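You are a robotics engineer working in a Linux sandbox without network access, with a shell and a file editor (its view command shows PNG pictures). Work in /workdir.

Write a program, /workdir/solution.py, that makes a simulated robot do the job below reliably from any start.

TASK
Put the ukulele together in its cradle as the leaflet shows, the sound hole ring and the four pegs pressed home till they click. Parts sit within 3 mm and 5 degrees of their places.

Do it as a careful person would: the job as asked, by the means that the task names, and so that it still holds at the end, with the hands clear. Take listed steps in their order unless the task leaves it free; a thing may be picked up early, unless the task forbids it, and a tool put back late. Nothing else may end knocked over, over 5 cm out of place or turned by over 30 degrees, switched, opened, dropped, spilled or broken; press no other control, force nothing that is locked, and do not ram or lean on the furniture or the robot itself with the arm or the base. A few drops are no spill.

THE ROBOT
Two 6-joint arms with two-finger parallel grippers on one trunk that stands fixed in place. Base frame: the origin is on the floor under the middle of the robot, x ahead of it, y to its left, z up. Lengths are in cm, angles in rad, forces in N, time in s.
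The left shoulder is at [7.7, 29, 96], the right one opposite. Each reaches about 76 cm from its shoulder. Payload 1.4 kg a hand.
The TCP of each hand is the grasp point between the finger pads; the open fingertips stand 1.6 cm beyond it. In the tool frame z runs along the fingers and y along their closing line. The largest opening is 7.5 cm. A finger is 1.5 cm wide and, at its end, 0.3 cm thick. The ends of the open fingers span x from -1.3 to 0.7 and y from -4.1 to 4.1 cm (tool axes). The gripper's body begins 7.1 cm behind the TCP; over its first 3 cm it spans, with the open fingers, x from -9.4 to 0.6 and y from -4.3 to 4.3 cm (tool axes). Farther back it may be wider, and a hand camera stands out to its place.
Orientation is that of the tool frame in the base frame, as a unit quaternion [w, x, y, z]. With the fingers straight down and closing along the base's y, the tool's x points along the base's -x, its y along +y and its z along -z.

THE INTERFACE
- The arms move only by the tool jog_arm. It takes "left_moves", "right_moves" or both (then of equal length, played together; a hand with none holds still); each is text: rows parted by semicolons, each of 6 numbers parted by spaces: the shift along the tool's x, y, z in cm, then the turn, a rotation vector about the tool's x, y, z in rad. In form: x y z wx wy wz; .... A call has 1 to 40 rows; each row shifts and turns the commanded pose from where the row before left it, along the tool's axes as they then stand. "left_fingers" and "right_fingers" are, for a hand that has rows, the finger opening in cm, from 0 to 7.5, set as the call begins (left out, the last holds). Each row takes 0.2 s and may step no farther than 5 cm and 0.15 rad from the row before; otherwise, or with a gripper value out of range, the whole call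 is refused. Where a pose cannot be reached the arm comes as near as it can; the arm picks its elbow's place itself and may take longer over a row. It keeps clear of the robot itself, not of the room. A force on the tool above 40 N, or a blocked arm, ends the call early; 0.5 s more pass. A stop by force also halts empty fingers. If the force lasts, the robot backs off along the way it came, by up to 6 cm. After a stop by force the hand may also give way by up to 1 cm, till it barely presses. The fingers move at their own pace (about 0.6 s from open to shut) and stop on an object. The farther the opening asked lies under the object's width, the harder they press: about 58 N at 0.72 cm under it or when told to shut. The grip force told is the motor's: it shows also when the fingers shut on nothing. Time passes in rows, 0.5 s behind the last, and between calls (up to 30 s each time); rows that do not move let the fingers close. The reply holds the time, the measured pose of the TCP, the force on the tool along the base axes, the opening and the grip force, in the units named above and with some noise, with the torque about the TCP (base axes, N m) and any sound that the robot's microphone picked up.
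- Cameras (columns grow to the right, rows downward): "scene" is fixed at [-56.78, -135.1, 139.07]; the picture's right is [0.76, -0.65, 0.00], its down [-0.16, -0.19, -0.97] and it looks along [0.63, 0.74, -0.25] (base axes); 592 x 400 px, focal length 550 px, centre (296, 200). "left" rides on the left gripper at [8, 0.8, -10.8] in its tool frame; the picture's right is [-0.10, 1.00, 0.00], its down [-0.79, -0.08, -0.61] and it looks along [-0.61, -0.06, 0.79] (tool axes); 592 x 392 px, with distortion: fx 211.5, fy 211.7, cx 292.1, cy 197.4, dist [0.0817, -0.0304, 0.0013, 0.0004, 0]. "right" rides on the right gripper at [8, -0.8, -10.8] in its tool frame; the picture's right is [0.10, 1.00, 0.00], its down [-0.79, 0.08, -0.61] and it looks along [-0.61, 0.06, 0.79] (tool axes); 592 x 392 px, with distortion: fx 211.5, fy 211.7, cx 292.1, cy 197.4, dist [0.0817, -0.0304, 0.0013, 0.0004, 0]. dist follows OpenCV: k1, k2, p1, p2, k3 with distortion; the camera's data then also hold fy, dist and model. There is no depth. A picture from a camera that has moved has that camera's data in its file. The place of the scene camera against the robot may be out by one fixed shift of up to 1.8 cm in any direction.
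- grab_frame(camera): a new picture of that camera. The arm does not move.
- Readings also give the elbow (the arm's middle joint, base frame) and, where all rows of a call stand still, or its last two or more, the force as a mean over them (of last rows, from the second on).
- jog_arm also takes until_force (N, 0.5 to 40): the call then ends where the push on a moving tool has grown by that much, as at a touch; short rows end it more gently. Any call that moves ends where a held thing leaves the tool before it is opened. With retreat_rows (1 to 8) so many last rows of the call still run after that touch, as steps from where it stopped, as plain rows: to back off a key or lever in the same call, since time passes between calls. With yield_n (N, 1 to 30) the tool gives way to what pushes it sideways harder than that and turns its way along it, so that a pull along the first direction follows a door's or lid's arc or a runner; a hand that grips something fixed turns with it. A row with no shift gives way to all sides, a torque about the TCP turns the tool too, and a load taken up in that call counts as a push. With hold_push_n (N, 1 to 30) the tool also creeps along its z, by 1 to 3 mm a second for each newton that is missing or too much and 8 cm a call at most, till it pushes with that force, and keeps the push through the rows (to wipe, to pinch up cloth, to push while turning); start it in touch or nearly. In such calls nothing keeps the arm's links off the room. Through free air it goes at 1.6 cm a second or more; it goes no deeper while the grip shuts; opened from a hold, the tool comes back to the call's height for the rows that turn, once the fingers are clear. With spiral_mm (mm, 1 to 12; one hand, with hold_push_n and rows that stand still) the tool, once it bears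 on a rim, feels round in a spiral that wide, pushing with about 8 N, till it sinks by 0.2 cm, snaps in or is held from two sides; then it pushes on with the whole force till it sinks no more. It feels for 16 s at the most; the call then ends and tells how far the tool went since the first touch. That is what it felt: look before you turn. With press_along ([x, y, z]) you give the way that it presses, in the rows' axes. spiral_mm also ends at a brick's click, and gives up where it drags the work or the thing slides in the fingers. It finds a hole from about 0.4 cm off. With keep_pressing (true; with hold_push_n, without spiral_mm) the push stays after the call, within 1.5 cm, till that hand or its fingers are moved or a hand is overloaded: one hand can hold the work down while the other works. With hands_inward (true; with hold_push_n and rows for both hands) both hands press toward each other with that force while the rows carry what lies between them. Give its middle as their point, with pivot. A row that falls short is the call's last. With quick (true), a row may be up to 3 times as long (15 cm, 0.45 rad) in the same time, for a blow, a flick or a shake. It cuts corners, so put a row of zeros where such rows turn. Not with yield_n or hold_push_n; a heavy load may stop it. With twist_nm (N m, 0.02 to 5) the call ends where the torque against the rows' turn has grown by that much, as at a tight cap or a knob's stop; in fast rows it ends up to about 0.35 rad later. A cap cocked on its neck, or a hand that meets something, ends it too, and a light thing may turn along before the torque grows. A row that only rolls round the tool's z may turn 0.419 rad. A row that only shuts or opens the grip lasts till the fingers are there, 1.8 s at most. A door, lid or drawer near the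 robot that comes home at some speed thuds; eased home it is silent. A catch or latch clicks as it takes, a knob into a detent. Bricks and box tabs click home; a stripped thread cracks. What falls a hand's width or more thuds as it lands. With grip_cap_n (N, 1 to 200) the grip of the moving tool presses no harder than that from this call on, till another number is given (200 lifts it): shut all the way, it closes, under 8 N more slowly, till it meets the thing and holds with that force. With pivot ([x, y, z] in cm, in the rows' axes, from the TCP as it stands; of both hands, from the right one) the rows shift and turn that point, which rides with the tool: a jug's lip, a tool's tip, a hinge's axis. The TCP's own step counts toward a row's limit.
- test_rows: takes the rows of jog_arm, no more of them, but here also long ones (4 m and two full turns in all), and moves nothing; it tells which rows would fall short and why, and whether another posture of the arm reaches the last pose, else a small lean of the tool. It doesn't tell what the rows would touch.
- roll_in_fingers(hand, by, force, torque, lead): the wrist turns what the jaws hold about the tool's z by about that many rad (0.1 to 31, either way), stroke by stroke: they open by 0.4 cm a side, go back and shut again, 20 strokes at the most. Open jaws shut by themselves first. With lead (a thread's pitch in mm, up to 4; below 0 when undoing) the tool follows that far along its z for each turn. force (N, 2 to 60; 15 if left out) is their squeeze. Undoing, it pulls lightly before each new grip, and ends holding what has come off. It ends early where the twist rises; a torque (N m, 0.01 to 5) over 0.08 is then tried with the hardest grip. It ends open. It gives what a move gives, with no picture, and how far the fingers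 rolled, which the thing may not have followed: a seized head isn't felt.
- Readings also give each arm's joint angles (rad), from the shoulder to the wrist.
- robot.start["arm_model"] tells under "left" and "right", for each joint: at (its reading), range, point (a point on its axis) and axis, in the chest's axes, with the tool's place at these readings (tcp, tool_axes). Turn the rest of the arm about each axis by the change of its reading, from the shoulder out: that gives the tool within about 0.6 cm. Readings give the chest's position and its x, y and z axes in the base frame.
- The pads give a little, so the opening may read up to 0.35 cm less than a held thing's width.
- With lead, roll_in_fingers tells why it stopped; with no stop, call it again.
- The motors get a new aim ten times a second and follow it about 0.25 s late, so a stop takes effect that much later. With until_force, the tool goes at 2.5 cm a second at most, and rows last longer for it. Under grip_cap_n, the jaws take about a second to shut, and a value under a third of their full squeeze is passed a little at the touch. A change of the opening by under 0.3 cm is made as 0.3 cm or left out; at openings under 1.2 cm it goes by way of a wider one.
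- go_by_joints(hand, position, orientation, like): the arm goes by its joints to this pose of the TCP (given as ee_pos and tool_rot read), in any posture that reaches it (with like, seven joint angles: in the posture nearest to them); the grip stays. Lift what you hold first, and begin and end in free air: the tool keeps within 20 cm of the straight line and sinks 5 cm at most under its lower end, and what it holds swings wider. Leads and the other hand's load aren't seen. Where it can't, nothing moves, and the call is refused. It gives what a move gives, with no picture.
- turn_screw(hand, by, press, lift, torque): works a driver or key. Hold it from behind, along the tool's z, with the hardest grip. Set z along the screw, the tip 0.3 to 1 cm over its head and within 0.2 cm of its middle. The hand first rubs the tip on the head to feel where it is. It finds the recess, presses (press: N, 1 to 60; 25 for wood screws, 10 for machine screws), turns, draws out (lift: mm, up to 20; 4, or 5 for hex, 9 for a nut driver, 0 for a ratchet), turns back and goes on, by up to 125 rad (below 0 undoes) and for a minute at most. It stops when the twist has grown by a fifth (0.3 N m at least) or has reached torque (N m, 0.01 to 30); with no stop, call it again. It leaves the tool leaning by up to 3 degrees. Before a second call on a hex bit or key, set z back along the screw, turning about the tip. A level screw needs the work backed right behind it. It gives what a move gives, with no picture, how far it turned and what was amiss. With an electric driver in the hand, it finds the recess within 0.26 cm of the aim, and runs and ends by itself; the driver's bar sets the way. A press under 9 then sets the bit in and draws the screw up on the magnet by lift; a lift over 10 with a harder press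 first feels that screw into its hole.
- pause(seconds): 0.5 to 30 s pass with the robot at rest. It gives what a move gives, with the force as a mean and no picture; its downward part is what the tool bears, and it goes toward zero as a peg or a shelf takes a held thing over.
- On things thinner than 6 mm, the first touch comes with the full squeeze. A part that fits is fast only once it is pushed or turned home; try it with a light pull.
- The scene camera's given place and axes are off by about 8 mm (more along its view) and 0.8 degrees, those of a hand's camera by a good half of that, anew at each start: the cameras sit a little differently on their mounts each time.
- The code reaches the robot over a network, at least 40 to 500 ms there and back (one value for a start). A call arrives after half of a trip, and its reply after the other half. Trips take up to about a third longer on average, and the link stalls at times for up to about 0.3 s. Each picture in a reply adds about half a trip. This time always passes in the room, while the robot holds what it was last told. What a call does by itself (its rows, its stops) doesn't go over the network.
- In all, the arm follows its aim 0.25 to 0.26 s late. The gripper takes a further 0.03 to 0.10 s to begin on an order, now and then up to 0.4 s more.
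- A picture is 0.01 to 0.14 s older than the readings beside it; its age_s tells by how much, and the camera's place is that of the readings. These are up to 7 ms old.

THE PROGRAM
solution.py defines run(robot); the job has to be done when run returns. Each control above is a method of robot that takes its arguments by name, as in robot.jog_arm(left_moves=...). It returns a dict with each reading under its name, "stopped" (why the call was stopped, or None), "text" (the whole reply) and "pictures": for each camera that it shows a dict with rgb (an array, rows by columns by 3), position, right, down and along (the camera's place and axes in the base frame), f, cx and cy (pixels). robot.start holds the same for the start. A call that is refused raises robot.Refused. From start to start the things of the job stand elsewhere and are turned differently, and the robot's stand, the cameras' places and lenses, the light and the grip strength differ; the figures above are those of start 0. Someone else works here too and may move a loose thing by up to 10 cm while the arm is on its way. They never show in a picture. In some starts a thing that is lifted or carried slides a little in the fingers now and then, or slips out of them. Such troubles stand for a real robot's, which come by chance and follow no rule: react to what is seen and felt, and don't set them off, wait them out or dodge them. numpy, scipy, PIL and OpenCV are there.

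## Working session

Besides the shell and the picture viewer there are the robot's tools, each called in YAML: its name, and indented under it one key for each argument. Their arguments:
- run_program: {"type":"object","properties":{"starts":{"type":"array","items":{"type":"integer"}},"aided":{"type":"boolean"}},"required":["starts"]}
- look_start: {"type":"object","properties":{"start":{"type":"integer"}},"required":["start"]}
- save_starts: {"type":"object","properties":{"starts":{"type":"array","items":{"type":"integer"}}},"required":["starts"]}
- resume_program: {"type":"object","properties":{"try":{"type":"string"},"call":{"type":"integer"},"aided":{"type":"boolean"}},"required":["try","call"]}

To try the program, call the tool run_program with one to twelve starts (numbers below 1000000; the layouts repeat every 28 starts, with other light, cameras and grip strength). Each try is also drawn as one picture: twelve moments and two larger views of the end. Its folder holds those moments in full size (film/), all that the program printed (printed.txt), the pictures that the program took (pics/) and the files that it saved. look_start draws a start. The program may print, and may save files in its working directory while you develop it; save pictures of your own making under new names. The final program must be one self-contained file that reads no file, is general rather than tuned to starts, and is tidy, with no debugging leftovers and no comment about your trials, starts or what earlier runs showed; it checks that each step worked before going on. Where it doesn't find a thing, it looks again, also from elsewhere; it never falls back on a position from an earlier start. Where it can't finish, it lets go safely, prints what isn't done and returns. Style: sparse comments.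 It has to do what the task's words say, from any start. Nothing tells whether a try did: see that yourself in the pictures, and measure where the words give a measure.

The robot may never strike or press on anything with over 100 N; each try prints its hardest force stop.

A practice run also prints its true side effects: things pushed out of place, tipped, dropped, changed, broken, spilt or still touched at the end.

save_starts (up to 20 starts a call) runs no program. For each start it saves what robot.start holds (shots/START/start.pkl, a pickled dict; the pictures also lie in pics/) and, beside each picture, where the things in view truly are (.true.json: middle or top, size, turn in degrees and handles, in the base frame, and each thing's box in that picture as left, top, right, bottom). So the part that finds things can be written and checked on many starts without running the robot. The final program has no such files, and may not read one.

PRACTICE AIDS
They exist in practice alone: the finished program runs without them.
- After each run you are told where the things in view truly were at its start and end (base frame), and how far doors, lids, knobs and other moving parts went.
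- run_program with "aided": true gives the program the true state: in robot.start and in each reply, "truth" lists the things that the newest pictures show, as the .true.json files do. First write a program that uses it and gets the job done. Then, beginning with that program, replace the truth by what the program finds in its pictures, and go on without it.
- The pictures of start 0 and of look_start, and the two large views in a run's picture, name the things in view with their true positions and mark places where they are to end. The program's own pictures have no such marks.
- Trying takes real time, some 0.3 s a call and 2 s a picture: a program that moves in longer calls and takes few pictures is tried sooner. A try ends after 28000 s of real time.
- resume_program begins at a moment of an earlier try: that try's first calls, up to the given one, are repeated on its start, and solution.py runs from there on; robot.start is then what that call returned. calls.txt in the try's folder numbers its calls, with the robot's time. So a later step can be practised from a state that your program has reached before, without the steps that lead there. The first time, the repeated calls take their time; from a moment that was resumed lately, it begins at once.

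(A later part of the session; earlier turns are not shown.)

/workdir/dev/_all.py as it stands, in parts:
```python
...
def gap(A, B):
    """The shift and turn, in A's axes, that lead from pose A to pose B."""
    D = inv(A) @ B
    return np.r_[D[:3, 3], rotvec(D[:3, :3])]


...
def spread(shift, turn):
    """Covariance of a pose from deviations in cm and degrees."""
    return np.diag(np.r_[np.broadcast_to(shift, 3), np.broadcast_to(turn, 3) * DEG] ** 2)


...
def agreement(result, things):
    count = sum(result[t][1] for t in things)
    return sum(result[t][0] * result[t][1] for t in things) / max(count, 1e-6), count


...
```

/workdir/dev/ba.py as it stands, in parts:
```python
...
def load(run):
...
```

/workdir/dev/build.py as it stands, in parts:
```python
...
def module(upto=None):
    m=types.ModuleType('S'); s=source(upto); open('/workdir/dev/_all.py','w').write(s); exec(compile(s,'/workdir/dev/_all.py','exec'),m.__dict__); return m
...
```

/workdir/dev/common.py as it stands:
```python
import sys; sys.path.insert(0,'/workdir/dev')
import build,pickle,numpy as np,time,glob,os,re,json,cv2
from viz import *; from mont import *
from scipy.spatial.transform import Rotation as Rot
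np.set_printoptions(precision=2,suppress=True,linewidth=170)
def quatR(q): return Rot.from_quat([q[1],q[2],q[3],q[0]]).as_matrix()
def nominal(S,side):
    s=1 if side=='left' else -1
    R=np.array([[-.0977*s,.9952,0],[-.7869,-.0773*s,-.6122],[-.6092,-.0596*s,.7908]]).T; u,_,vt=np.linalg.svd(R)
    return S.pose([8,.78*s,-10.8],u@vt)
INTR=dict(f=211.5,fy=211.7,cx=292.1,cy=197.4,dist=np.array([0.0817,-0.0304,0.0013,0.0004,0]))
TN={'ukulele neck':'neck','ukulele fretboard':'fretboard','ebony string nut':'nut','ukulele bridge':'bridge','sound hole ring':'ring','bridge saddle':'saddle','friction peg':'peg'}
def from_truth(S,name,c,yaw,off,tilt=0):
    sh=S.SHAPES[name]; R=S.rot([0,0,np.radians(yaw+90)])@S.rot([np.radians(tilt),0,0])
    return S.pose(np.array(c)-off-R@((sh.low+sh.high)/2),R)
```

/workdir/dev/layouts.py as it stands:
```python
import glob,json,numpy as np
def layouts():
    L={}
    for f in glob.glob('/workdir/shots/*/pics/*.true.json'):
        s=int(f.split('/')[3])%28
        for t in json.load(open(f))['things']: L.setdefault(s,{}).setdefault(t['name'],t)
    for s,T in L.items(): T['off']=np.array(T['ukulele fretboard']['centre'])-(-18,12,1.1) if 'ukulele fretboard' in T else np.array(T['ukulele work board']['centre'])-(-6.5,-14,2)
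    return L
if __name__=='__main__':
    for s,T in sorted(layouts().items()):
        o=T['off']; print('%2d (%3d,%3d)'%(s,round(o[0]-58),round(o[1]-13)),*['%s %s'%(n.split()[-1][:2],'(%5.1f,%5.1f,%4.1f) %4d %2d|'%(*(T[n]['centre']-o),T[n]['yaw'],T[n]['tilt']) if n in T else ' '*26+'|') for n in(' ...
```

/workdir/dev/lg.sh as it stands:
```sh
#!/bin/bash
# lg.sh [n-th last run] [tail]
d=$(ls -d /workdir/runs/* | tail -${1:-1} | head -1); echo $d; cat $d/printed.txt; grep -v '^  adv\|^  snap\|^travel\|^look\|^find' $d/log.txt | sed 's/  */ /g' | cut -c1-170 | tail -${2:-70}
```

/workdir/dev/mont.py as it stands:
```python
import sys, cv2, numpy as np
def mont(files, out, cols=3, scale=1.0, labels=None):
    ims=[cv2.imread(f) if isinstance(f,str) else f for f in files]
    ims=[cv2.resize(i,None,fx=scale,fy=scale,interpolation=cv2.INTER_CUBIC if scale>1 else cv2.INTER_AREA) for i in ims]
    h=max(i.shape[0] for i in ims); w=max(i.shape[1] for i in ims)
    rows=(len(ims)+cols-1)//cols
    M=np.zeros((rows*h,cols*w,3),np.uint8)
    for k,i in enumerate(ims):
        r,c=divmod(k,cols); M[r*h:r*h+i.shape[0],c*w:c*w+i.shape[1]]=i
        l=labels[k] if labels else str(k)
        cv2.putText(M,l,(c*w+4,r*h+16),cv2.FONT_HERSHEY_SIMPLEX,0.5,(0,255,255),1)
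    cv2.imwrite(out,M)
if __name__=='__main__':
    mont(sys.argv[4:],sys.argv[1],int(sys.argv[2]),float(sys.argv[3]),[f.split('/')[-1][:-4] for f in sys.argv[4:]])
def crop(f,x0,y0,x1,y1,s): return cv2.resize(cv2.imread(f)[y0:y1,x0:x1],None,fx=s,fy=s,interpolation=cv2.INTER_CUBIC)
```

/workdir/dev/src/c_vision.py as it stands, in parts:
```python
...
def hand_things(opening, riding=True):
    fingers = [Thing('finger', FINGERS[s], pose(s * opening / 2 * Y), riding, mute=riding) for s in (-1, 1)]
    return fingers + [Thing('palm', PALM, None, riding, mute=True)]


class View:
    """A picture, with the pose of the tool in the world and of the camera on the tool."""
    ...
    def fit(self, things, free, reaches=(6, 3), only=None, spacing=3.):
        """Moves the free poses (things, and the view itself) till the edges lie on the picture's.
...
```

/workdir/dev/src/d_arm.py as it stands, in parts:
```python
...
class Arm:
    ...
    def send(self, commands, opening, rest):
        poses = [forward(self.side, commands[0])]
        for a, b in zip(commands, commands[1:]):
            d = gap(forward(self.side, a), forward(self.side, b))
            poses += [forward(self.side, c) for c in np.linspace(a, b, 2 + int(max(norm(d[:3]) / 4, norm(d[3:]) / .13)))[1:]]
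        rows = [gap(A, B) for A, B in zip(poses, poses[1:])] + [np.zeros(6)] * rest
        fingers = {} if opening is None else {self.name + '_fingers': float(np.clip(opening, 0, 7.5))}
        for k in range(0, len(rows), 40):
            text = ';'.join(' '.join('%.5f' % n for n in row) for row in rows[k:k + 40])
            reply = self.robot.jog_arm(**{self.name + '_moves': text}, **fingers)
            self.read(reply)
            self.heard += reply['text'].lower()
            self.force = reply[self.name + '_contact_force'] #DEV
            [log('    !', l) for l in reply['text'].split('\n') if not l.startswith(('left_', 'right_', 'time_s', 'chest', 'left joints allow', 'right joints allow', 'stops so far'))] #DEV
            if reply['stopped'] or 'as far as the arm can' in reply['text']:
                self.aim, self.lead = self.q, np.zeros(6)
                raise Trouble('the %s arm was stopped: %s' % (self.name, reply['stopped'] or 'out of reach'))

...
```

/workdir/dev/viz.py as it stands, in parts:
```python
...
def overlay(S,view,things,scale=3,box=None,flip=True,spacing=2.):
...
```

run_program:
  starts: [24,1,4,12]

```text
start 24: the program ran to its end; ended at 151 s after 97 calls; force stops 0; side effects: none; picture: runs/023_start24/film.png
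truly, at the start (base frame, cm): ukulele neck middle [41.5, -19.2, 77.2], turned -90.0 degrees; ukulele fretboard middle [40.0, 25.0, 76.0], turned -90.0 degrees; ebony string nut middle [54.5, 33.5, 76.2], turned -90.0 degrees; ukulele bridge middle [52.0, -13.0, 75.4], turned 39.0 degrees; bridge saddle middle [56.7, 35.4, 75.4], turned -85.0 degrees; sound hole ring middle [47.0, 33.5, 75.4], turned -90.0 degrees; friction peg middle [51.3, -35.0, 76.5], turned 0.0 degrees; friction peg middle [55.5, -35.0, 76.5], turned 0.0 degrees; friction peg middle [59.7, -35.0, 76.5], turned 0.0 degrees; friction peg middle [63.9, -35.0, 76.5], turned 0.0 degrees; blue patch plug middle [60.5, 47.4, 74.7], turned -90.0 degrees; blue patch plug middle [60.5, 43.2, 74.7], turned -90.0 degrees; red patch plug middle [60.5, 51.6, 74.7], turned -90.0 degrees; yellow patch plug middle [60.5, -45.2, 74.7], turned -90.0 degrees; yellow patch plug middle [60.5, -49.4, 74.7], turned -90.0 degrees; green patch plug middle [60.5, -53.6, 74.7], turned -90.0 degrees
truly, at the end (base frame, cm): ukulele neck middle [41.5, -19.2, 77.2], turned -90.0 degrees; ukulele fretboard middle [40.0, 25.0, 76.0], turned -90.0 degrees; ebony string nut middle [54.5, 33.5, 76.2], turned -90.0 degrees; ukulele bridge middle [51.3, -12.7, 75.4], turned 40.0 degrees; bridge saddle middle [56.7, 35.4, 75.4], turned -85.0 degrees; sound hole ring middle [58.0, 9.5, 80.3], turned -173.0 degrees; friction peg middle [51.3, -35.0, 76.5], turned 0.0 degrees; friction peg middle [55.5, -35.0, 76.5], turned 0.0 degrees; friction peg middle [59.7, -35.0, 76.5], turned 0.0 degrees; friction peg middle [63.9, -35.0, 76.5], turned 0.0 degrees; ukulele work board middle [51.5, -1.0, 76.9], turned -90.0 degrees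; ukulele body middle [58.0, 13.0, 78.0], turned -90.0 degrees; ukulele kit leaflet middle [83.1, -6.3, 87.3], turned -101.0 degrees; yellow patch plug middle [60.5, -45.2, 74.7], turned -90.0 degrees; yellow patch plug middle [60.5, -49.4, 74.7], turned -90.0 degrees; yellow pedal lead middle [71.4, -47.3, 74.3]
solution.py", line 693, in drive
    self.send(commands, opening, rest)
    ~~~~~~~~~^^^^^^^^^^^^^^^^^^^^^^^^^
  File "solution.py", line 683, in send
    raise Trouble('the %s arm was stopped: %s' % (self.name, reply['stopped'] or 'out of reach'))
<run_path>.Trouble: the right arm was stopped: stopped in row 6 (right hand): the held thing left the tool; the commanded pose is now the measured one

start 1: the program ran to its end; ended at 305 s after 250 calls; force stops 0; side effects: uk neck is still touched; picture: runs/023_start1/film.png
truly, at the start (base frame, cm): ukulele neck middle [41.5, -19.2, 77.2], turned -90.0 degrees; ukulele fretboard middle [40.0, 25.0, 76.0], turned -90.0 degrees; ebony string nut middle [54.5, 33.5, 76.2], turned -90.0 degrees; ukulele bridge middle [37.1, 1.3, 75.4], turned 152.0 degrees; bridge saddle middle [62.0, 29.3, 75.4], turned 18.0 degrees; sound hole ring middle [56.0, 39.3, 75.4], turned -36.0 degrees; friction peg middle [51.3, -35.0, 76.5], turned 0.0 degrees; friction peg middle [55.5, -35.0, 76.5], turned 0.0 degrees; friction peg middle [59.7, -35.0, 76.5], turned 0.0 degrees; friction peg middle [63.9, -35.0, 76.5], turned 0.0 degrees; blue patch plug middle [60.5, 43.2, 74.7], turned -90.0 degrees; blue patch plug middle [60.5, 47.4, 74.7], turned -90.0 degrees; red patch plug middle [60.5, 51.6, 74.7], turned -90.0 degrees
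truly, at the end (base frame, cm): ukulele neck middle [57.6, -12.9, 79.9], turned -93.0 degrees; ukulele fretboard middle [40.0, 25.0, 76.0], turned -90.0 degrees; ebony string nut middle [54.5, 33.5, 76.2], turned -90.0 degrees; ukulele bridge middle [37.1, 1.3, 75.4], turned 152.0 degrees; bridge saddle middle [62.0, 29.3, 75.4], turned 18.0 degrees; sound hole ring middle [56.0, 39.4, 75.3], turned -36.0 degrees; ukulele work board middle [51.5, -1.0, 76.9], turned -90.0 degrees; ukulele body middle [58.0, 13.0, 78.0], turned -90.0 degrees; ukulele kit leaflet middle [83.3, -9.4, 87.3], turned -95.0 degrees
raceback (most recent call last):
  File "solution.py", line 1616, in run
    job.fit_part(part,seat); save(k+1)
    ~~~~~~~~~~~~^^^^^^^^^^^
  File "solution.py", line 1572, in fit_part
    self.insert(arm, *route.target)
    ~~~~~~~~~~~^^^^^^^^^^^^^^^^^^^^
  File "solution.py", line 1528, in insert
    raise Trouble('the %s does not go in' % part.name)
<run_path>.Trouble: the neck does not go in

start 4: the program ran to its end; ended at 255 s after 168 calls; force stops 0; side effects: uk peg3 is still touched; picture: runs/023_start4/film.png
truly, at the start (base frame, cm): ukulele neck middle [41.5, -14.2, 77.2], turned -90.0 degrees; ukulele fretboard middle [40.0, 30.0, 76.0], turned -90.0 degrees; ebony string nut middle [54.5, 38.5, 76.2], turned -90.0 degrees; ukulele bridge middle [40.4, 8.3, 75.4], turned -95.0 degrees; bridge saddle middle [70.4, 41.8, 74.5], turned -60.0 degrees; sound hole ring middle [57.8, 43.5, 75.4], turned -87.0 degrees; friction peg middle [51.3, -30.0, 76.5], turned 0.0 degrees; friction peg middle [55.5, -30.0, 76.5], turned 0.0 degrees; friction peg middle [59.7, -30.0, 76.5], turned 0.0 degrees; friction peg middle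 [63.9, -30.0, 76.5], turned 0.0 degrees; blue patch plug middle [60.5, 48.2, 74.7], turned -90.0 degrees; blue patch plug middle [60.5, 52.4, 74.7], turned -90.0 degrees; yellow patch plug middle [60.5, -44.4, 74.7], turned -90.0 degrees; green patch plug middle [60.5, -48.6, 74.7], turned -90.0 degrees; yellow patch plug middle [60.5, -40.2, 74.7], turned -90.0 degrees; red patch plug middle [60.5, 56.6, 74.7], turned -90.0 degrees
truly, at the end (base frame, cm): ukulele neck middle [46.2, -8.6, 79.7], turned -103.0 degrees; ukulele fretboard middle [36.1, 31.6, 76.0], turned -99.0 degrees; ukulele bridge middle [33.1, 10.0, 75.4], turned -104.0 degrees; sound hole ring middle [55.8, 42.1, 75.4], turned -96.0 degrees; friction peg middle [38.5, -29.5, 76.3], turned 14.0 degrees; friction peg middle [42.6, -30.1, 76.3], turned 15.0 degrees; friction peg middle [46.7, -30.6, 76.3], turned 15.0 degrees; friction peg middle [48.9, -18.0, 80.6], turned 80.0 degrees; ukulele work board middle [43.3, 4.1, 76.9], turned -99.0 degrees; yellow patch plug middle [60.5, -40.2, 74.7], turned -90.0 degrees; yellow patch plug middle [60.5, -44.4, 74.7], turned -90.0 degrees; green patch plug middle [60.5, -48.6, 74.7], turned -90.0 degrees; yellow pedal lead middle [71.4, -42.3, 74.3]; green patch plug middle [60.5, -52.8, 74.7], turned -90.0 degrees; ukulele body middle [51.9, 17.0, 78.1], turned -102.0 degrees; green pedal lead middle [71.4, -50.7, 74.3]

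  File "solution.py", line 693, in drive
    self.send(commands, opening, rest)
    ~~~~~~~~~^^^^^^^^^^^^^^^^^^^^^^^^^
  File "solution.py", line 683, in send
    raise Trouble('the %s arm was stopped: %s' % (self.name, reply['stopped'] or 'out of reach'))
<run_path>.Trouble: the right arm was stopped: stopped in row 3 (right hand): the arm was blocked; the commanded pose is now the measured one

start 12: the program ran to its end; ended at 52 s after 23 calls; force stops 0; side effects: none; picture: runs/023_start12/film.png
truly, at the start (base frame, cm): ukulele neck middle [41.5, -29.2, 77.2], turned -90.0 degrees; ukulele fretboard middle [40.0, 15.0, 76.0], turned -90.0 degrees; ebony string nut middle [54.5, 23.5, 76.2], turned -90.0 degrees; ukulele bridge middle [52.6, -17.1, 75.4], turned -99.0 degrees; bridge saddle middle [63.0, 26.3, 75.4], turned -54.0 degrees; sound hole ring middle [47.0, 23.5, 75.4], turned -90.0 degrees; friction peg middle [51.3, -45.0, 76.5], turned 0.0 degrees; friction peg middle [55.5, -45.0, 76.5], turned 0.0 degrees; friction peg middle [59.7, -45.0, 76.5], turned 0.0 degrees; friction peg middle [63.9, -45.0, 76.5], turned 0.0 degrees; ukulele work board middle [51.5, -11.0, 76.9], turned -90.0 degrees; red patch plug middle [60.5, 41.6, 74.7], turned -90.0 degrees; blue patch plug middle [60.5, 37.4, 74.7], turned -90.0 degrees; red patch plug middle [60.5, 45.8, 74.7], turned -90.0 degrees; blue patch plug middle [60.5, 33.2, 74.7], turned -90.0 degrees; ukulele body middle [58.0, 3.0, 78.0], turned -90.0 degrees
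truly, at the end (base frame, cm): ukulele neck middle [41.5, -29.2, 77.2], turned -90.0 degrees; ukulele fretboard middle [40.0, 15.0, 76.0], turned -90.0 degrees; ebony string nut middle [54.5, 23.5, 76.2], turned -90.0 degrees; ukulele bridge middle [52.6, -17.1, 75.4], turned -99.0 degrees; bridge saddle middle [63.0, 26.3, 75.4], turned -54.0 degrees; sound hole ring middle [47.0, 23.5, 75.4], turned -90.0 degrees; friction peg middle [51.3, -45.0, 76.5], turned 0.0 degrees; friction peg middle [55.5, -45.0, 76.5], turned 0.0 degrees; friction peg middle [59.7, -45.0, 76.5], turned 0.0 degrees; friction peg middle [63.9, -45.0, 76.5], turned 0.0 degrees; ukulele work board middle [51.5, -11.0, 76.9], turned -90.0 degrees; ukulele body middle [58.0, 3.0, 78.0], turned -90.0 degrees; patch chart middle [54.9, -17.3, 55.8], turned -90.0 degrees; ukulele kit leaflet middle [83.2, -14.3, 87.3], turned -87.0 degrees; yellow patch plug middle [60.5, -55.2, 74.7], turned -90.0 degrees
Traceback (most recent call last):
  File "solution.py", line 1616, in run
    job.fit_part(part,seat); save(k+1)
    ~~~~~~~~~~~~^^^^^^^^^^^
  File "solution.py", line 1568, in fit_part
    self.pick(arm, part, route.grasp)
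    ~~~~~~~~~^^^^^^^^^^^^^^^^^^^^^^^^
  File "solution.py", line 1475, in pick
    raise Trouble('the %s was missed' % part.name)
<run_path>.Trouble: the neck was missed
```

```bash
cd /workdir; for k in 4 3 2 1; do dev/lg.sh $k 45 | grep -v 'refit\|located'; done
```

```text
/workdir/runs/023_start1
raceback (most recent call last):
  File "solution.py", line 1616, in run
    job.fit_part(part,seat); save(k+1)
    ~~~~~~~~~~~~^^^^^^^^^^^
  File "solution.py", line 1572, in fit_part
    self.insert(arm, *route.target)
    ~~~~~~~~~~~^^^^^^^^^^^^^^^^^^^^
  File "solution.py", line 1528, in insert
    raise Trouble('the %s does not go in' % part.name)
<run_path>.Trouble: the neck does not go in

 ! head pan, tilt: [0.241, 1.009]
 ! head pan, tilt: [0.241, 1.009]
 ! head pan, tilt: [0.241, 1.009]
 ! head pan, tilt: [0.241, 1.009]
 ! head pan, tilt: [0.241, 1.009]
 ! head pan, tilt: [0.241, 1.009]
 ! head pan, tilt: [0.241, 1.009]
 ! head pan, tilt: [0.241, 1.009]
insert neck 9 3.12 [0.04 0.05 0.00] [ 0.20 -0.37 -3.12 0.22 -0.37 -3.13]
 ! head pan, tilt: [0.241, 1.009]
 ! head pan, tilt: [0.241, 1.009]
 ! head pan, tilt: [0.241, 1.009]
 ! head pan, tilt: [0.241, 1.009]
 ! head pan, tilt: [0.241, 1.009]
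 ! head pan, tilt: [0.241, 1.009]
 ! head pan, tilt: [0.241, 1.009]
 ! head pan, tilt: [0.241, 1.009]
 ! head pan, tilt: [0.241, 1.009]
 ! head pan, tilt: [0.241, 1.009]
 ! head pan, tilt: [0.241, 1.009]
 ! head pan, tilt: [0.241, 1.009]
 ! head pan, tilt: [0.241, 1.009]
 ! head pan, tilt: [0.241, 1.009]
 ! head pan, tilt: [0.241, 1.009]
insert neck 10 3.09 [-0.11 0.11 0.00] [ 0.12 -0.31 -3.09 0.13 -0.31 -3.10]
 ! head pan, tilt: [0.241, 1.009]
 ! head pan, tilt: [0.241, 1.009]
 ! head pan, tilt: [0.241, 1.009]
 ! head pan, tilt: [0.241, 1.009]
 ! head pan, tilt: [0.241, 1.009]
 ! head pan, tilt: [0.241, 1.009]
 ! head pan, tilt: [0.241, 1.009]
 ! head pan, tilt: [0.241, 1.009]
 ! head pan, tilt: [0.241, 1.009]
 ! head pan, tilt: [0.241, 1.009]
 ! head pan, tilt: [0.241, 1.009]
 ! head pan, tilt: [0.241, 1.009]
 ! head pan, tilt: [0.241, 1.009]
 ! head pan, tilt: [0.241, 1.009]
 ! head pan, tilt: [0.241, 1.009]
 ! head pan, tilt: [0.241, 1.009]
 ! head pan, tilt: [0.241, 1.009]
insert neck 11 3.05 [-0.08 0.02 0.00] [ 0.03 -0.12 -3.04 0.04 -0.12 -3.05]
 ! head pan, tilt: [0.241, 1.009]
 ! head pan, tilt: [0.241, 1.009]
/workdir/runs/023_start12
Traceback (most recent call last):
  File "solution.py", line 1616, in run
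    job.fit_part(part,seat); save(k+1)
    ~~~~~~~~~~~~^^^^^^^^^^^
  File "solution.py", line 1568, in fit_part
    self.pick(arm, part, route.grasp)
    ~~~~~~~~~^^^^^^^^^^^^^^^^^^^^^^^^
  File "solution.py", line 1475, in pick
    raise Trouble('the %s was missed' % part.name)
<run_path>.Trouble: the neck was missed

CHECKPOINT 0 call 8 pics 2 t 32 backlash [2.71 2.69]
ROUTE neck 0.32 right lean/tilt [22.50 0.00] [ 0.00 -3.72 0.42] True
gripped neck 4.22 0.26 [-0.01 0.14 -0.02 -0.62 0.12 -0.02]
/workdir/runs/023_start24
solution.py", line 693, in drive
    self.send(commands, opening, rest)
    ~~~~~~~~~^^^^^^^^^^^^^^^^^^^^^^^^^
  File "solution.py", line 683, in send
    raise Trouble('the %s arm was stopped: %s' % (self.name, reply['stopped'] or 'out of reach'))
<run_path>.Trouble: the right arm was stopped: stopped in row 6 (right hand): the held thing left the tool; the commanded pose is now the measured one

CHECKPOINT 0 call 12 pics 4 t 56 backlash [3.29 2.73]
ROUTE ring 0.17 left lean/tilt [-22.50 0.00] [0.00 0.50 1.34] True
gripped ring 5.60 5.45 [-0.08 -0.06 0.06 0.10 -0.10 -0.54]
insert ring 0 0.38 [0.00 0.00 0.00] [-0.08 0.07 -0.38]
RELEASED ring [0.17 0.48] [-0.05 -0.02 0.17 0.46 0.19 59.61] False
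 press 2 [-0.12 -0.02 -0.10] [-0.11 -0.55 0.06] [ 1.70 -0.70 6.30]
 press 4 [-0.07 -0.00 -0.04] [-0.08 -0.47 -0.10] [1.20 0.60 6.00]
 press 6 [-0.04 0.02 0.02] [ 0.01 0.06 -0.11] [-0.20 0.40 8.80]
 press 8 [-0.01 -0.01 0.12] [-0.09 0.21 0.04] [-0.50 1.60 10.40]
 press 10 [0.00 0.01 0.20] [-0.10 0.05 -0.05] [ 0.80 -0.40 13.40]
 press 12 [0.03 0.02 0.25] [0.03 0.19 0.05] [-1.50 1.40 14.10]
 ! heard: snap
 press 14 [ 0.07 -0.03 0.42] [-0.09 0.06 0.06] [-0.50 1.00 16.90]
 press 16 [ 0.12 -0.04 0.50] [-0.07 0.13 0.05] [-0.60 0.90 18.40]
 press 18 [0.21 0.03 0.58] [0.33 0.67 0.02] [-2.00 1.10 20.30]
PLACED ring [0.02 0.94] [ 0.01 -0.01 -0.01 0.46 0.40 60.42] False
CHECKPOINT 4 call 75 pics 12 t 160 backlash [3.10 2.73]
ROUTE bridge 3.38 right lean/tilt [15.00 0.00] [0.08 0.00 1.78] False
gripped bridge 2.18 2.08 [ 0.03 -0.16 -0.06 0.34 0.07 0.00]
 ! heard: thud
 ! stopped in row 6 (right hand): the held thing left the tool; the commanded pose is now the measured one
/workdir/runs/023_start4

  File "solution.py", line 693, in drive
    self.send(commands, opening, rest)
    ~~~~~~~~~^^^^^^^^^^^^^^^^^^^^^^^^^
  File "solution.py", line 683, in send
    raise Trouble('the %s arm was stopped: %s' % (self.name, reply['stopped'] or 'out of reach'))
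<run_path>.Trouble: the right arm was stopped: stopped in row 3 (right hand): the arm was blocked; the commanded pose is now the measured one

CHECKPOINT 0 call 10 pics 3 t 43 backlash [2.71 2.71]
ROUTE neck 1.37 left lean/tilt [-44.57 7.00] [-0.05 -3.35 0.02] True
gripped neck 4.28 4.16 [ 0.04 0.05 -0.01 -0.10 -0.10 -0.17]
insert neck 0 0.19 [0.00 0.00 0.00] [ 0.11 1.03 -0.25 0.08 1.03 -0.13]
RELEASED neck [1.14 1.82] [ 0.02 -0.35 1.09 0.09 1.63 0.79] False
 press 2 [-0.15 0.17 -0.18] [-0.22 -0.53 0.06] [ 1.00 -0.30 3.10]
 press 4 [-0.13 0.12 -0.09] [-0.26 -0.42 -0.00] [-1.20 -0.60 5.00]
 press 6 [-0.12 0.12 -0.01] [-0.23 -0.55 0.12] [ 2.10 -0.30 9.10]
 press 8 [-0.07 0.09 0.10] [-0.13 -0.35 0.06] [ 1.20 -0.90 8.90]
PLACED neck [0.28 4.29] [ 0.11 -0.37 1.21 4.24 -0.48 0.01] False
CHECKPOINT 1 call 98 pics 11 t 240 backlash [2.50 2.71]
ROUTE peg 4.52 right lean/tilt [-35.82 16.00] [-5.73 0.27 0.94] True
gripped peg 2.00 1.85 [-0.16 0.21 -0.19 -0.00 0.03 0.51]
insert peg 0 -0.31 [0.00 0.00 0.00] [ 0.30 -0.08 -1.36]
 press 2 [ 0.20 -0.04 0.13] [-0.05 0.30 0.03] [ 7.50 0.50 -1.40]
 press 4 [ 0.56 -0.07 0.18] [0.03 0.56 0.27] [10.40 0.40 -1.90]
 press 6 [1.23 0.06 0.13] [0.22 0.74 0.20] [11.80 1.50 -2.10]
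 press 8 [2.49 0.13 0.24] [0.75 1.83 0.77] [10.90 0.20 -2.10]
 press 10 [3.99 0.16 0.33] [0.57 1.64 0.91] [12.40 -0.50 0.80]
 press 12 [6.05 0.20 0.46] [0.80 1.84 0.80] [13.20 -1.10 -0.30]
 press 14 [8.82 0.39 0.40] [0.94 1.68 1.02] [14.20 -2.10 -0.60]
 ! stopped in row 3 (right hand): the arm was blocked; the commanded pose is now the measured one
```

```bash
cd /workdir/runs; sed -i "s/'stops so far'))/'stops so far', 'head pan'))/" ../dev/src/d_arm.py; grep -v 'head pan' 023_start1/log.txt | sed -n '/^ROUTE neck/,/^insert neck 1/p' | sed 's/  */ /g' | cut -c1-130 | awk '/adv/{n++; if(n<5) next}1'; grep -v 'head pan' 023_start4/log.txt | sed -n '/^gripped neck/,/^insert neck/p' | sed 's/  */ /g' | cut -c1-130; grep 'look\|find\|snap' 023_start12/log.txt | cut -c1-150; ls 023_start1/o* 023_start4/o* 023_start12/o* | tr '\n' ' '; python ../dev/mont.py m.jpg 2 0.62 023_start1/o007.jpg 023_start1/o008.jpg 023_start12/o002.jpg 023_start4/o009.jpg
```

```text
ROUTE neck 1.09 right lean/tilt [-37.17 -7.00] [-0.05 -4.62 0.09] True
travel right (np.int64(4), 0, 0) [-17.08 -25.79 8.49]
look right 0.87 577 [ 0.54 0.08 -0.17 -0.38 1.37 0.22] neck 0.90 158 bridge 0.94 69
 snap 4
look right 0.89 527 [ 0.04 -0.04 -0.04 -0.08 0.14 -0.02] body 0.82 118 neck 0.90 163 bridge 0.98 50
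 snap 5
 adv 0.01 0.15 [0.13 0.08 0.08] [ 0.30 -0.03 -0.15]
gripped neck 4.28 4.16 [-0.11 -0.02 -0.01 0.02 -0.03 -0.15]
look right 0.86 267 [ 0.10 0.10 -0.00 0.03 0.17 0.12] body 0.81 142 neck 0.75 164 bridge 1.00 8
 snap 6
travel right (np.int64(4), 0, 3) [ -0.02 -16.50 11.37]
look right 0.93 318 [-0.10 0.23 0.11 -0.45 -0.30 0.01] body 0.89 40 neck 0.89 142 bridge 0.99 201
 snap 7
look right 0.89 343 [ 0.06 0.01 0.06 -0.12 0.25 0.08] body 0.74 69 neck 0.89 126 bridge 0.96 202
 snap 8
 adv 4.62 0 [ 0.04 0.05 -0.00 0.04 0.05 0.00] [ 0.05 -0.20 -0.07]
 adv 4.12 0.35 [-0.15 -0.03 -0.00 -0.15 -0.03 0.00] [-0.26 -0.04 0.15]
 adv 4.16 0.35 [ 0.29 0.22 -0.01 0.29 0.22 0.01] [ 0.59 -0.65 -0.48]
 adv 4.14 0.70 [ 0.13 0.17 -0.01 0.12 0.17 0.01] [ 0.30 -0.41 -0.31]
 adv 4.09 1.05 [ 0.11 0.14 -0.00 0.11 0.14 0.00] [ 0.29 -0.34 -0.11]
insert neck 0 4.09 [0.00 0.00 0.00] [-0.11 -0.14 -4.08 -0.11 -0.14 -4.09]
 adv 4.40 0 [-0.04 -0.05 0.00 -0.03 -0.05 -0.00] [-0.10 0.13 0.12]
 adv 3.99 0.35 [ 0.01 -0.03 0.00 0.01 -0.03 -0.00] [ 0.09 0.03 -0.01]
 adv 3.97 0.35 [-0.02 0.04 -0.00 -0.02 0.04 0.00] [ 0.01 -0.18 0.09]
 adv 3.78 0.70 [-0.11 0.06 -0.00 -0.12 0.06 0.00] [-0.17 -0.26 0.04]
 adv 3.56 0.35 [-0.19 0.02 -0.00 -0.19 0.02 0.00] [-0.28 -0.23 0.14]
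 adv 3.21 0.35 [-0.21 -0.16 -0.00 -0.21 -0.16 0.00] [-0.31 -0.03 0.32]
 adv 3.20 0.35 [-0.20 -0.15 -0.00 -0.19 -0.15 0.00] [-0.28 -0.05 0.30]
 adv 2.94 0.70 [-0.17 -0.31 -0.00 -0.16 -0.31 0.00] [-0.22 -0.00 0.44]
 adv 2.90 0.35 [-0.16 -0.31 -0.00 -0.15 -0.31 0.00] [-0.20 -0.01 0.44]
 adv 2.87 0.70 [-0.17 -0.31 -0.00 -0.16 -0.31 0.00] [-0.18 -0.03 0.42]
 adv 2.87 1.05 [-0.16 -0.29 -0.00 -0.16 -0.29 0.00] [-0.15 -0.15 0.39]
insert neck 1 2.87 [ 0.01 -0.03 -0.00] [ 0.15 0.32 -2.87 0.15 0.32 -2.88]
gripped neck 4.28 4.16 [ 0.04 0.05 -0.01 -0.10 -0.10 -0.17]
look left 0.86 243 [ 0.05 -0.09 0.03 0.08 0.18 -0.10] neck 0.69 171
 refit neck 0.69 1.14 1.00
 snap 4
travel left (np.int64(4), 0, 3) [ 0.05 -15.36 11.13]
look left 0.91 271 [-0.01 0.10 0.03 0.11 -0.15 -0.21] body 0.95 148 neck 0.74 163
 snap 5
look left 0.86 272 [ 0.06 -0.00 0.04 -0.10 -0.00 -0.17] body 0.88 154 neck 0.71 154
 snap 6
 adv 3.63 0 [-0.14 0.01 0.00 -0.14 0.01 -0.00] [ 0.07 0.01 -0.41]
 adv 3.32 0.35 [-0.13 -0.00 0.00 -0.13 -0.00 -0.00] [ 0.05 -0.03 -0.26]
 adv 3.22 0.35 [-0.23 0.03 -0.00 -0.24 0.03 0.00] [ 0.25 0.07 -0.57]
 adv 2.94 0.70 [-0.23 0.02 0.00 -0.23 0.02 0.00] [ 0.18 0.02 -0.50]
 adv 2.76 0.35 [-0.22 0.02 -0.00 -0.22 0.02 0.00] [ 0.19 0.04 -0.51]
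 adv 2.43 0.35 [-0.21 0.02 -0.00 -0.22 0.02 0.00] [ 0.23 0.06 -0.56]
 adv 2.29 0.35 [-0.21 0.02 -0.00 -0.22 0.02 0.00] [ 0.22 0.07 -0.55]
 adv 2.18 0.35 [-0.22 0.03 -0.00 -0.23 0.03 0.00] [ 0.18 0.13 -0.52]
 adv 1.98 0.70 [-0.23 0.04 -0.00 -0.23 0.04 0.00] [ 0.16 0.14 -0.51]
 adv 1.70 0.35 [-0.19 -0.05 0.00 -0.19 -0.05 -0.00] [ 0.11 -0.15 -0.35]
 adv 1.53 0.35 [-0.20 -0.19 0.01 -0.20 -0.19 -0.01] [ 0.14 -0.59 -0.22]
 adv 1.49 0.35 [-0.19 -0.19 0.01 -0.19 -0.19 -0.01] [ 0.11 -0.60 -0.20]
 adv 1.41 0.70 [-0.20 -0.19 0.01 -0.20 -0.19 -0.01] [ 0.12 -0.59 -0.21]
 adv 1.33 1.05 [-0.22 -0.28 0.01 -0.21 -0.28 -0.01] [ 0.19 -0.89 -0.13]
 adv 1.26 0.35 [-0.21 -0.33 0.01 -0.20 -0.33 -0.01] [ 0.15 -1.03 -0.15]
 adv 1.16 0.70 [-0.23 -0.51 0.02 -0.22 -0.51 -0.02] [ 0.30 -1.62 -0.00]
 adv 0.98 0.35 [-0.30 -0.72 0.03 -0.28 -0.73 -0.03] [ 0.51 -2.33 0.18]
 adv 0.93 0.35 [-0.31 -0.74 0.03 -0.29 -0.74 -0.03] [ 0.47 -2.38 0.10]
 adv 0.84 0.70 [-0.29 -0.82 0.03 -0.27 -0.83 -0.03] [ 0.47 -2.68 0.24]
 adv 0.76 0.35 [-0.26 -0.87 0.04 -0.24 -0.87 -0.04] [ 0.52 -3.24 0.29]
 adv 0.71 0.70 [-0.26 -0.88 0.04 -0.24 -0.89 -0.04] [ 0.50 -3.37 0.22]
 adv 0.60 0.35 [-0.24 -0.94 0.05 -0.22 -0.94 -0.05] [ 0.49 -3.90 0.29]
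 adv 0.57 0.70 [-0.24 -0.96 0.05 -0.22 -0.96 -0.05] [ 0.47 -4.01 0.23]
 adv 0.50 0.35 [-0.19 -0.98 0.06 -0.17 -0.99 -0.06] [ 0.44 -4.49 0.22]
 adv 0.42 0.70 [-0.18 -1.01 0.06 -0.16 -1.02 -0.06] [ 0.41 -4.82 0.20]
 adv 0.38 0.35 [-0.16 -1.01 0.06 -0.14 -1.02 -0.06] [ 0.39 -4.87 0.22]
 adv 0.34 0.70 [-0.15 -1.03 0.06 -0.13 -1.03 -0.06] [ 0.36 -4.91 0.21]
 adv 0.30 1.05 [-0.13 -1.04 0.06 -0.11 -1.04 -0.06] [ 0.28 -5.00 0.30]
 adv 0.25 0.35 [-0.13 -1.04 0.07 -0.11 -1.05 -0.06] [ 0.26 -5.01 0.23]
 adv 0.22 0.70 [-0.12 -1.03 0.06 -0.10 -1.04 -0.06] [ 0.22 -4.98 0.24]
 adv 0.19 1.05 [-0.11 -1.03 0.06 -0.08 -1.03 -0.06] [ 0.20 -4.95 0.24]
insert neck 0 0.19 [0.00 0.00 0.00] [ 0.11 1.03 -0.25 0.08 1.03 -0.13]
find neck 0.90 [-16.44 -32.15   2.34]
find fretboard 0.98 [-17.98  11.88   1.05]
find ring 0.96 [-11.06  20.38   0.55]
find bridge 0.99 [ -5.35 -20.08   0.45]
find nut 0.82 [  2.48 -40.38   0.56]
find peg 0.93 [  5.86 -48.03   1.59]
find peg 0.93 [ -2.50 -48.02   1.60]
find peg 0.92 [  1.68 -48.02   1.60]
find peg 0.87 [ -6.68 -48.03   1.60]
find saddle 0.87 [ 5.10 23.34  0.55]
look right 0.86 622 [-0.78 -0.05  0.11 -0.37 -0.27  0.37] body 0.65 76 neck 0.95 144 bridge 0.89 153
  snap 1
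look right 0.82 602 [-0.02  0.05  0.04 -0.15 -0.12  0.05] body 0.71 81 neck 0.89 131 bridge 0.81 166
  snap 2
023_start1/o001.jpg 023_start1/o002.jpg 023_start1/o003.jpg 023_start1/o004.jpg 023_start1/o005.jpg 023_start1/o006.jpg 023_start1/o007.jpg 023_start1/o008.jpg 023_start1/o009.jpg 023_start1/o010.jpg 023_start1/o011.jpg 023_start12/o001.jpg 023_start12/o002.jpg 023_start4/o001.jpg 023_start4/o002.jpg 023_start4/o003.jpg 023_start4/o004.jpg 023_start4/o005.jpg 023_start4/o006.jpg 023_start4/o007.jpg 023_start4/o008.jpg 023_start4/o009.jpg 023_start4/o010.jpg 023_start4/o011.jpg 023_start4/o012.jpg 023_start4/o013.jpg 023_start4/o014.jpg 
```

View /workdir/runs/m.jpg

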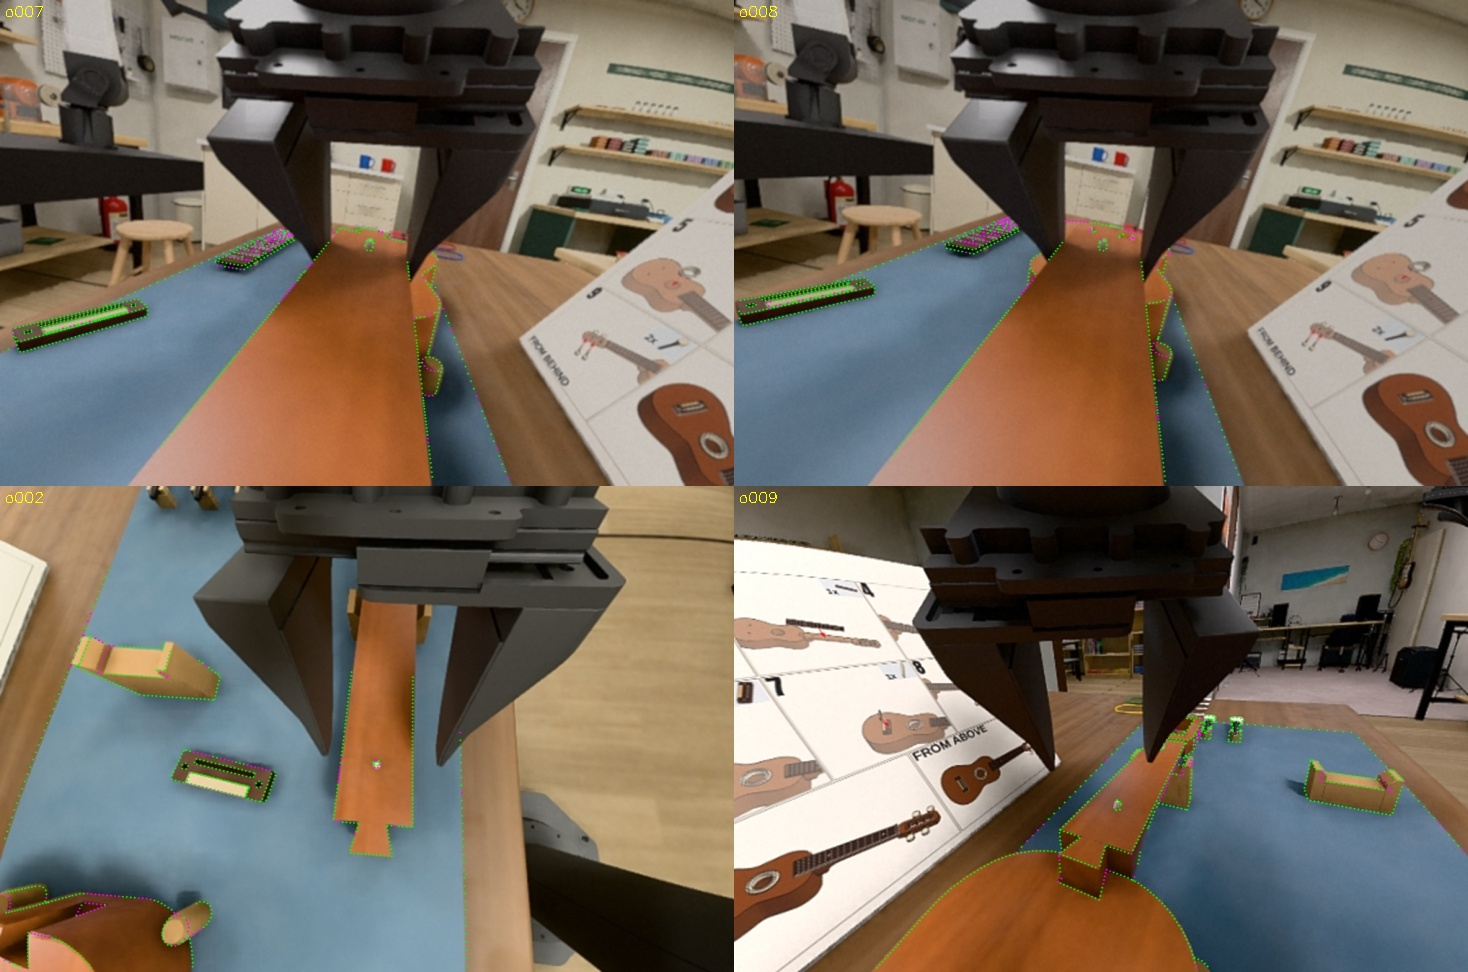

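```bash
cd /workdir/dev; grep -v 'head pan\|adv' ../runs/023_start24/log.txt | tail -8 | cut -c1-150; cat > t10.py <<'E'
from surv import *
S=build.module('f')
for d in sorted(glob.glob('../runs/023_*')):
  for name in ('left','right'):
    f=sorted(glob.glob(d+'/pics/*_%s.json'%name))[1]; j=json.load(open(f)); j['rgb']=cv2.imread(f[:-4]+'png')[...,::-1]; M=nominal(S,name)
    v=S.View(j,M,np.eye(4)); v.cov=S.spread(.35,.25); h=S.hand_things(7.5,False); r=v.fit(h,[v],(16,10,6,3,2)); print(d[-7:],name,S.gap(M,v.T)*(1,1,1,57,57,57),np.array(S.agreement(r,h)),np.sqrt(np.diag(v.cov))[:3])
    if d.endswith('12') and name=='right': cv2.imwrite('m.jpg',overlay(S,v,h,2))
E
python t10.py; cat ../runs/023_start12/log.txt | grep located
```

```text
look right 0.80 806 [ 0.07 -0.03 -0.08  0.05 -0.09  0.12] body 0.62 48 neck 0.92 293 bridge 0.86 202
  snap 12
gripped bridge 2.18 2.08 [ 0.03 -0.16 -0.06  0.34  0.07  0.00]
look right 0.78 632 [-0.05  0.05  0.13 -0.13 -0.17 -0.09] body 0.57 50 neck 0.91 323 bridge 0.77 191
  snap 13
travel right (np.int64(4), 10, 3) [-17.02  -6.89   3.85]
    ! heard: thud
    ! stopped in row 6 (right hand): the held thing left the tool; the commanded pose is now the measured one
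_start1 left [ 0.25  0.51  0.91 -0.09  0.05 -0.03] [ 0.97 52.  ] [0.06 0.05 0.06]
_start1 right [-0.25  0.37  0.47  0.01 -0.03 -0.04] [ 0.92 50.4 ] [0.06 0.05 0.08]
start12 left [ 0.55 -0.37 -0.81  0.04  0.14  0.12] [ 0.95 47.6 ] [0.07 0.06 0.09]
start12 right [0.53 0.05 1.29 0.02 0.1  0.03] [ 0.99 58.  ] [0.06 0.04 0.06]
start24 left [-0.2  -0.1   0.54 -0.08 -0.04 -0.09] [ 0.98 54.  ] [0.06 0.05 0.07]
start24 right [ 0.59  0.33  0.1  -0.09  0.21  0.35] [ 0.96 49.6 ] [0.06 0.05 0.08]
_start4 left [-0.24  0.51  0.16 -0.01 -0.04 -0.01] [ 0.96 48.8 ] [0.06 0.05 0.08]
_start4 right [-0.51  0.05  0.06 -0.09 -0.05  0.08] [ 0.97 49.2 ] [0.06 0.05 0.08]
located left [-56.98  -3.33 -74.89] [-0.24  0.22  0.22  2.81  0.53  0.85]
located right [-56.45  -2.54 -75.26] [ 0.28  0.75  0.62  0.56 -0.03 -1.32]
```

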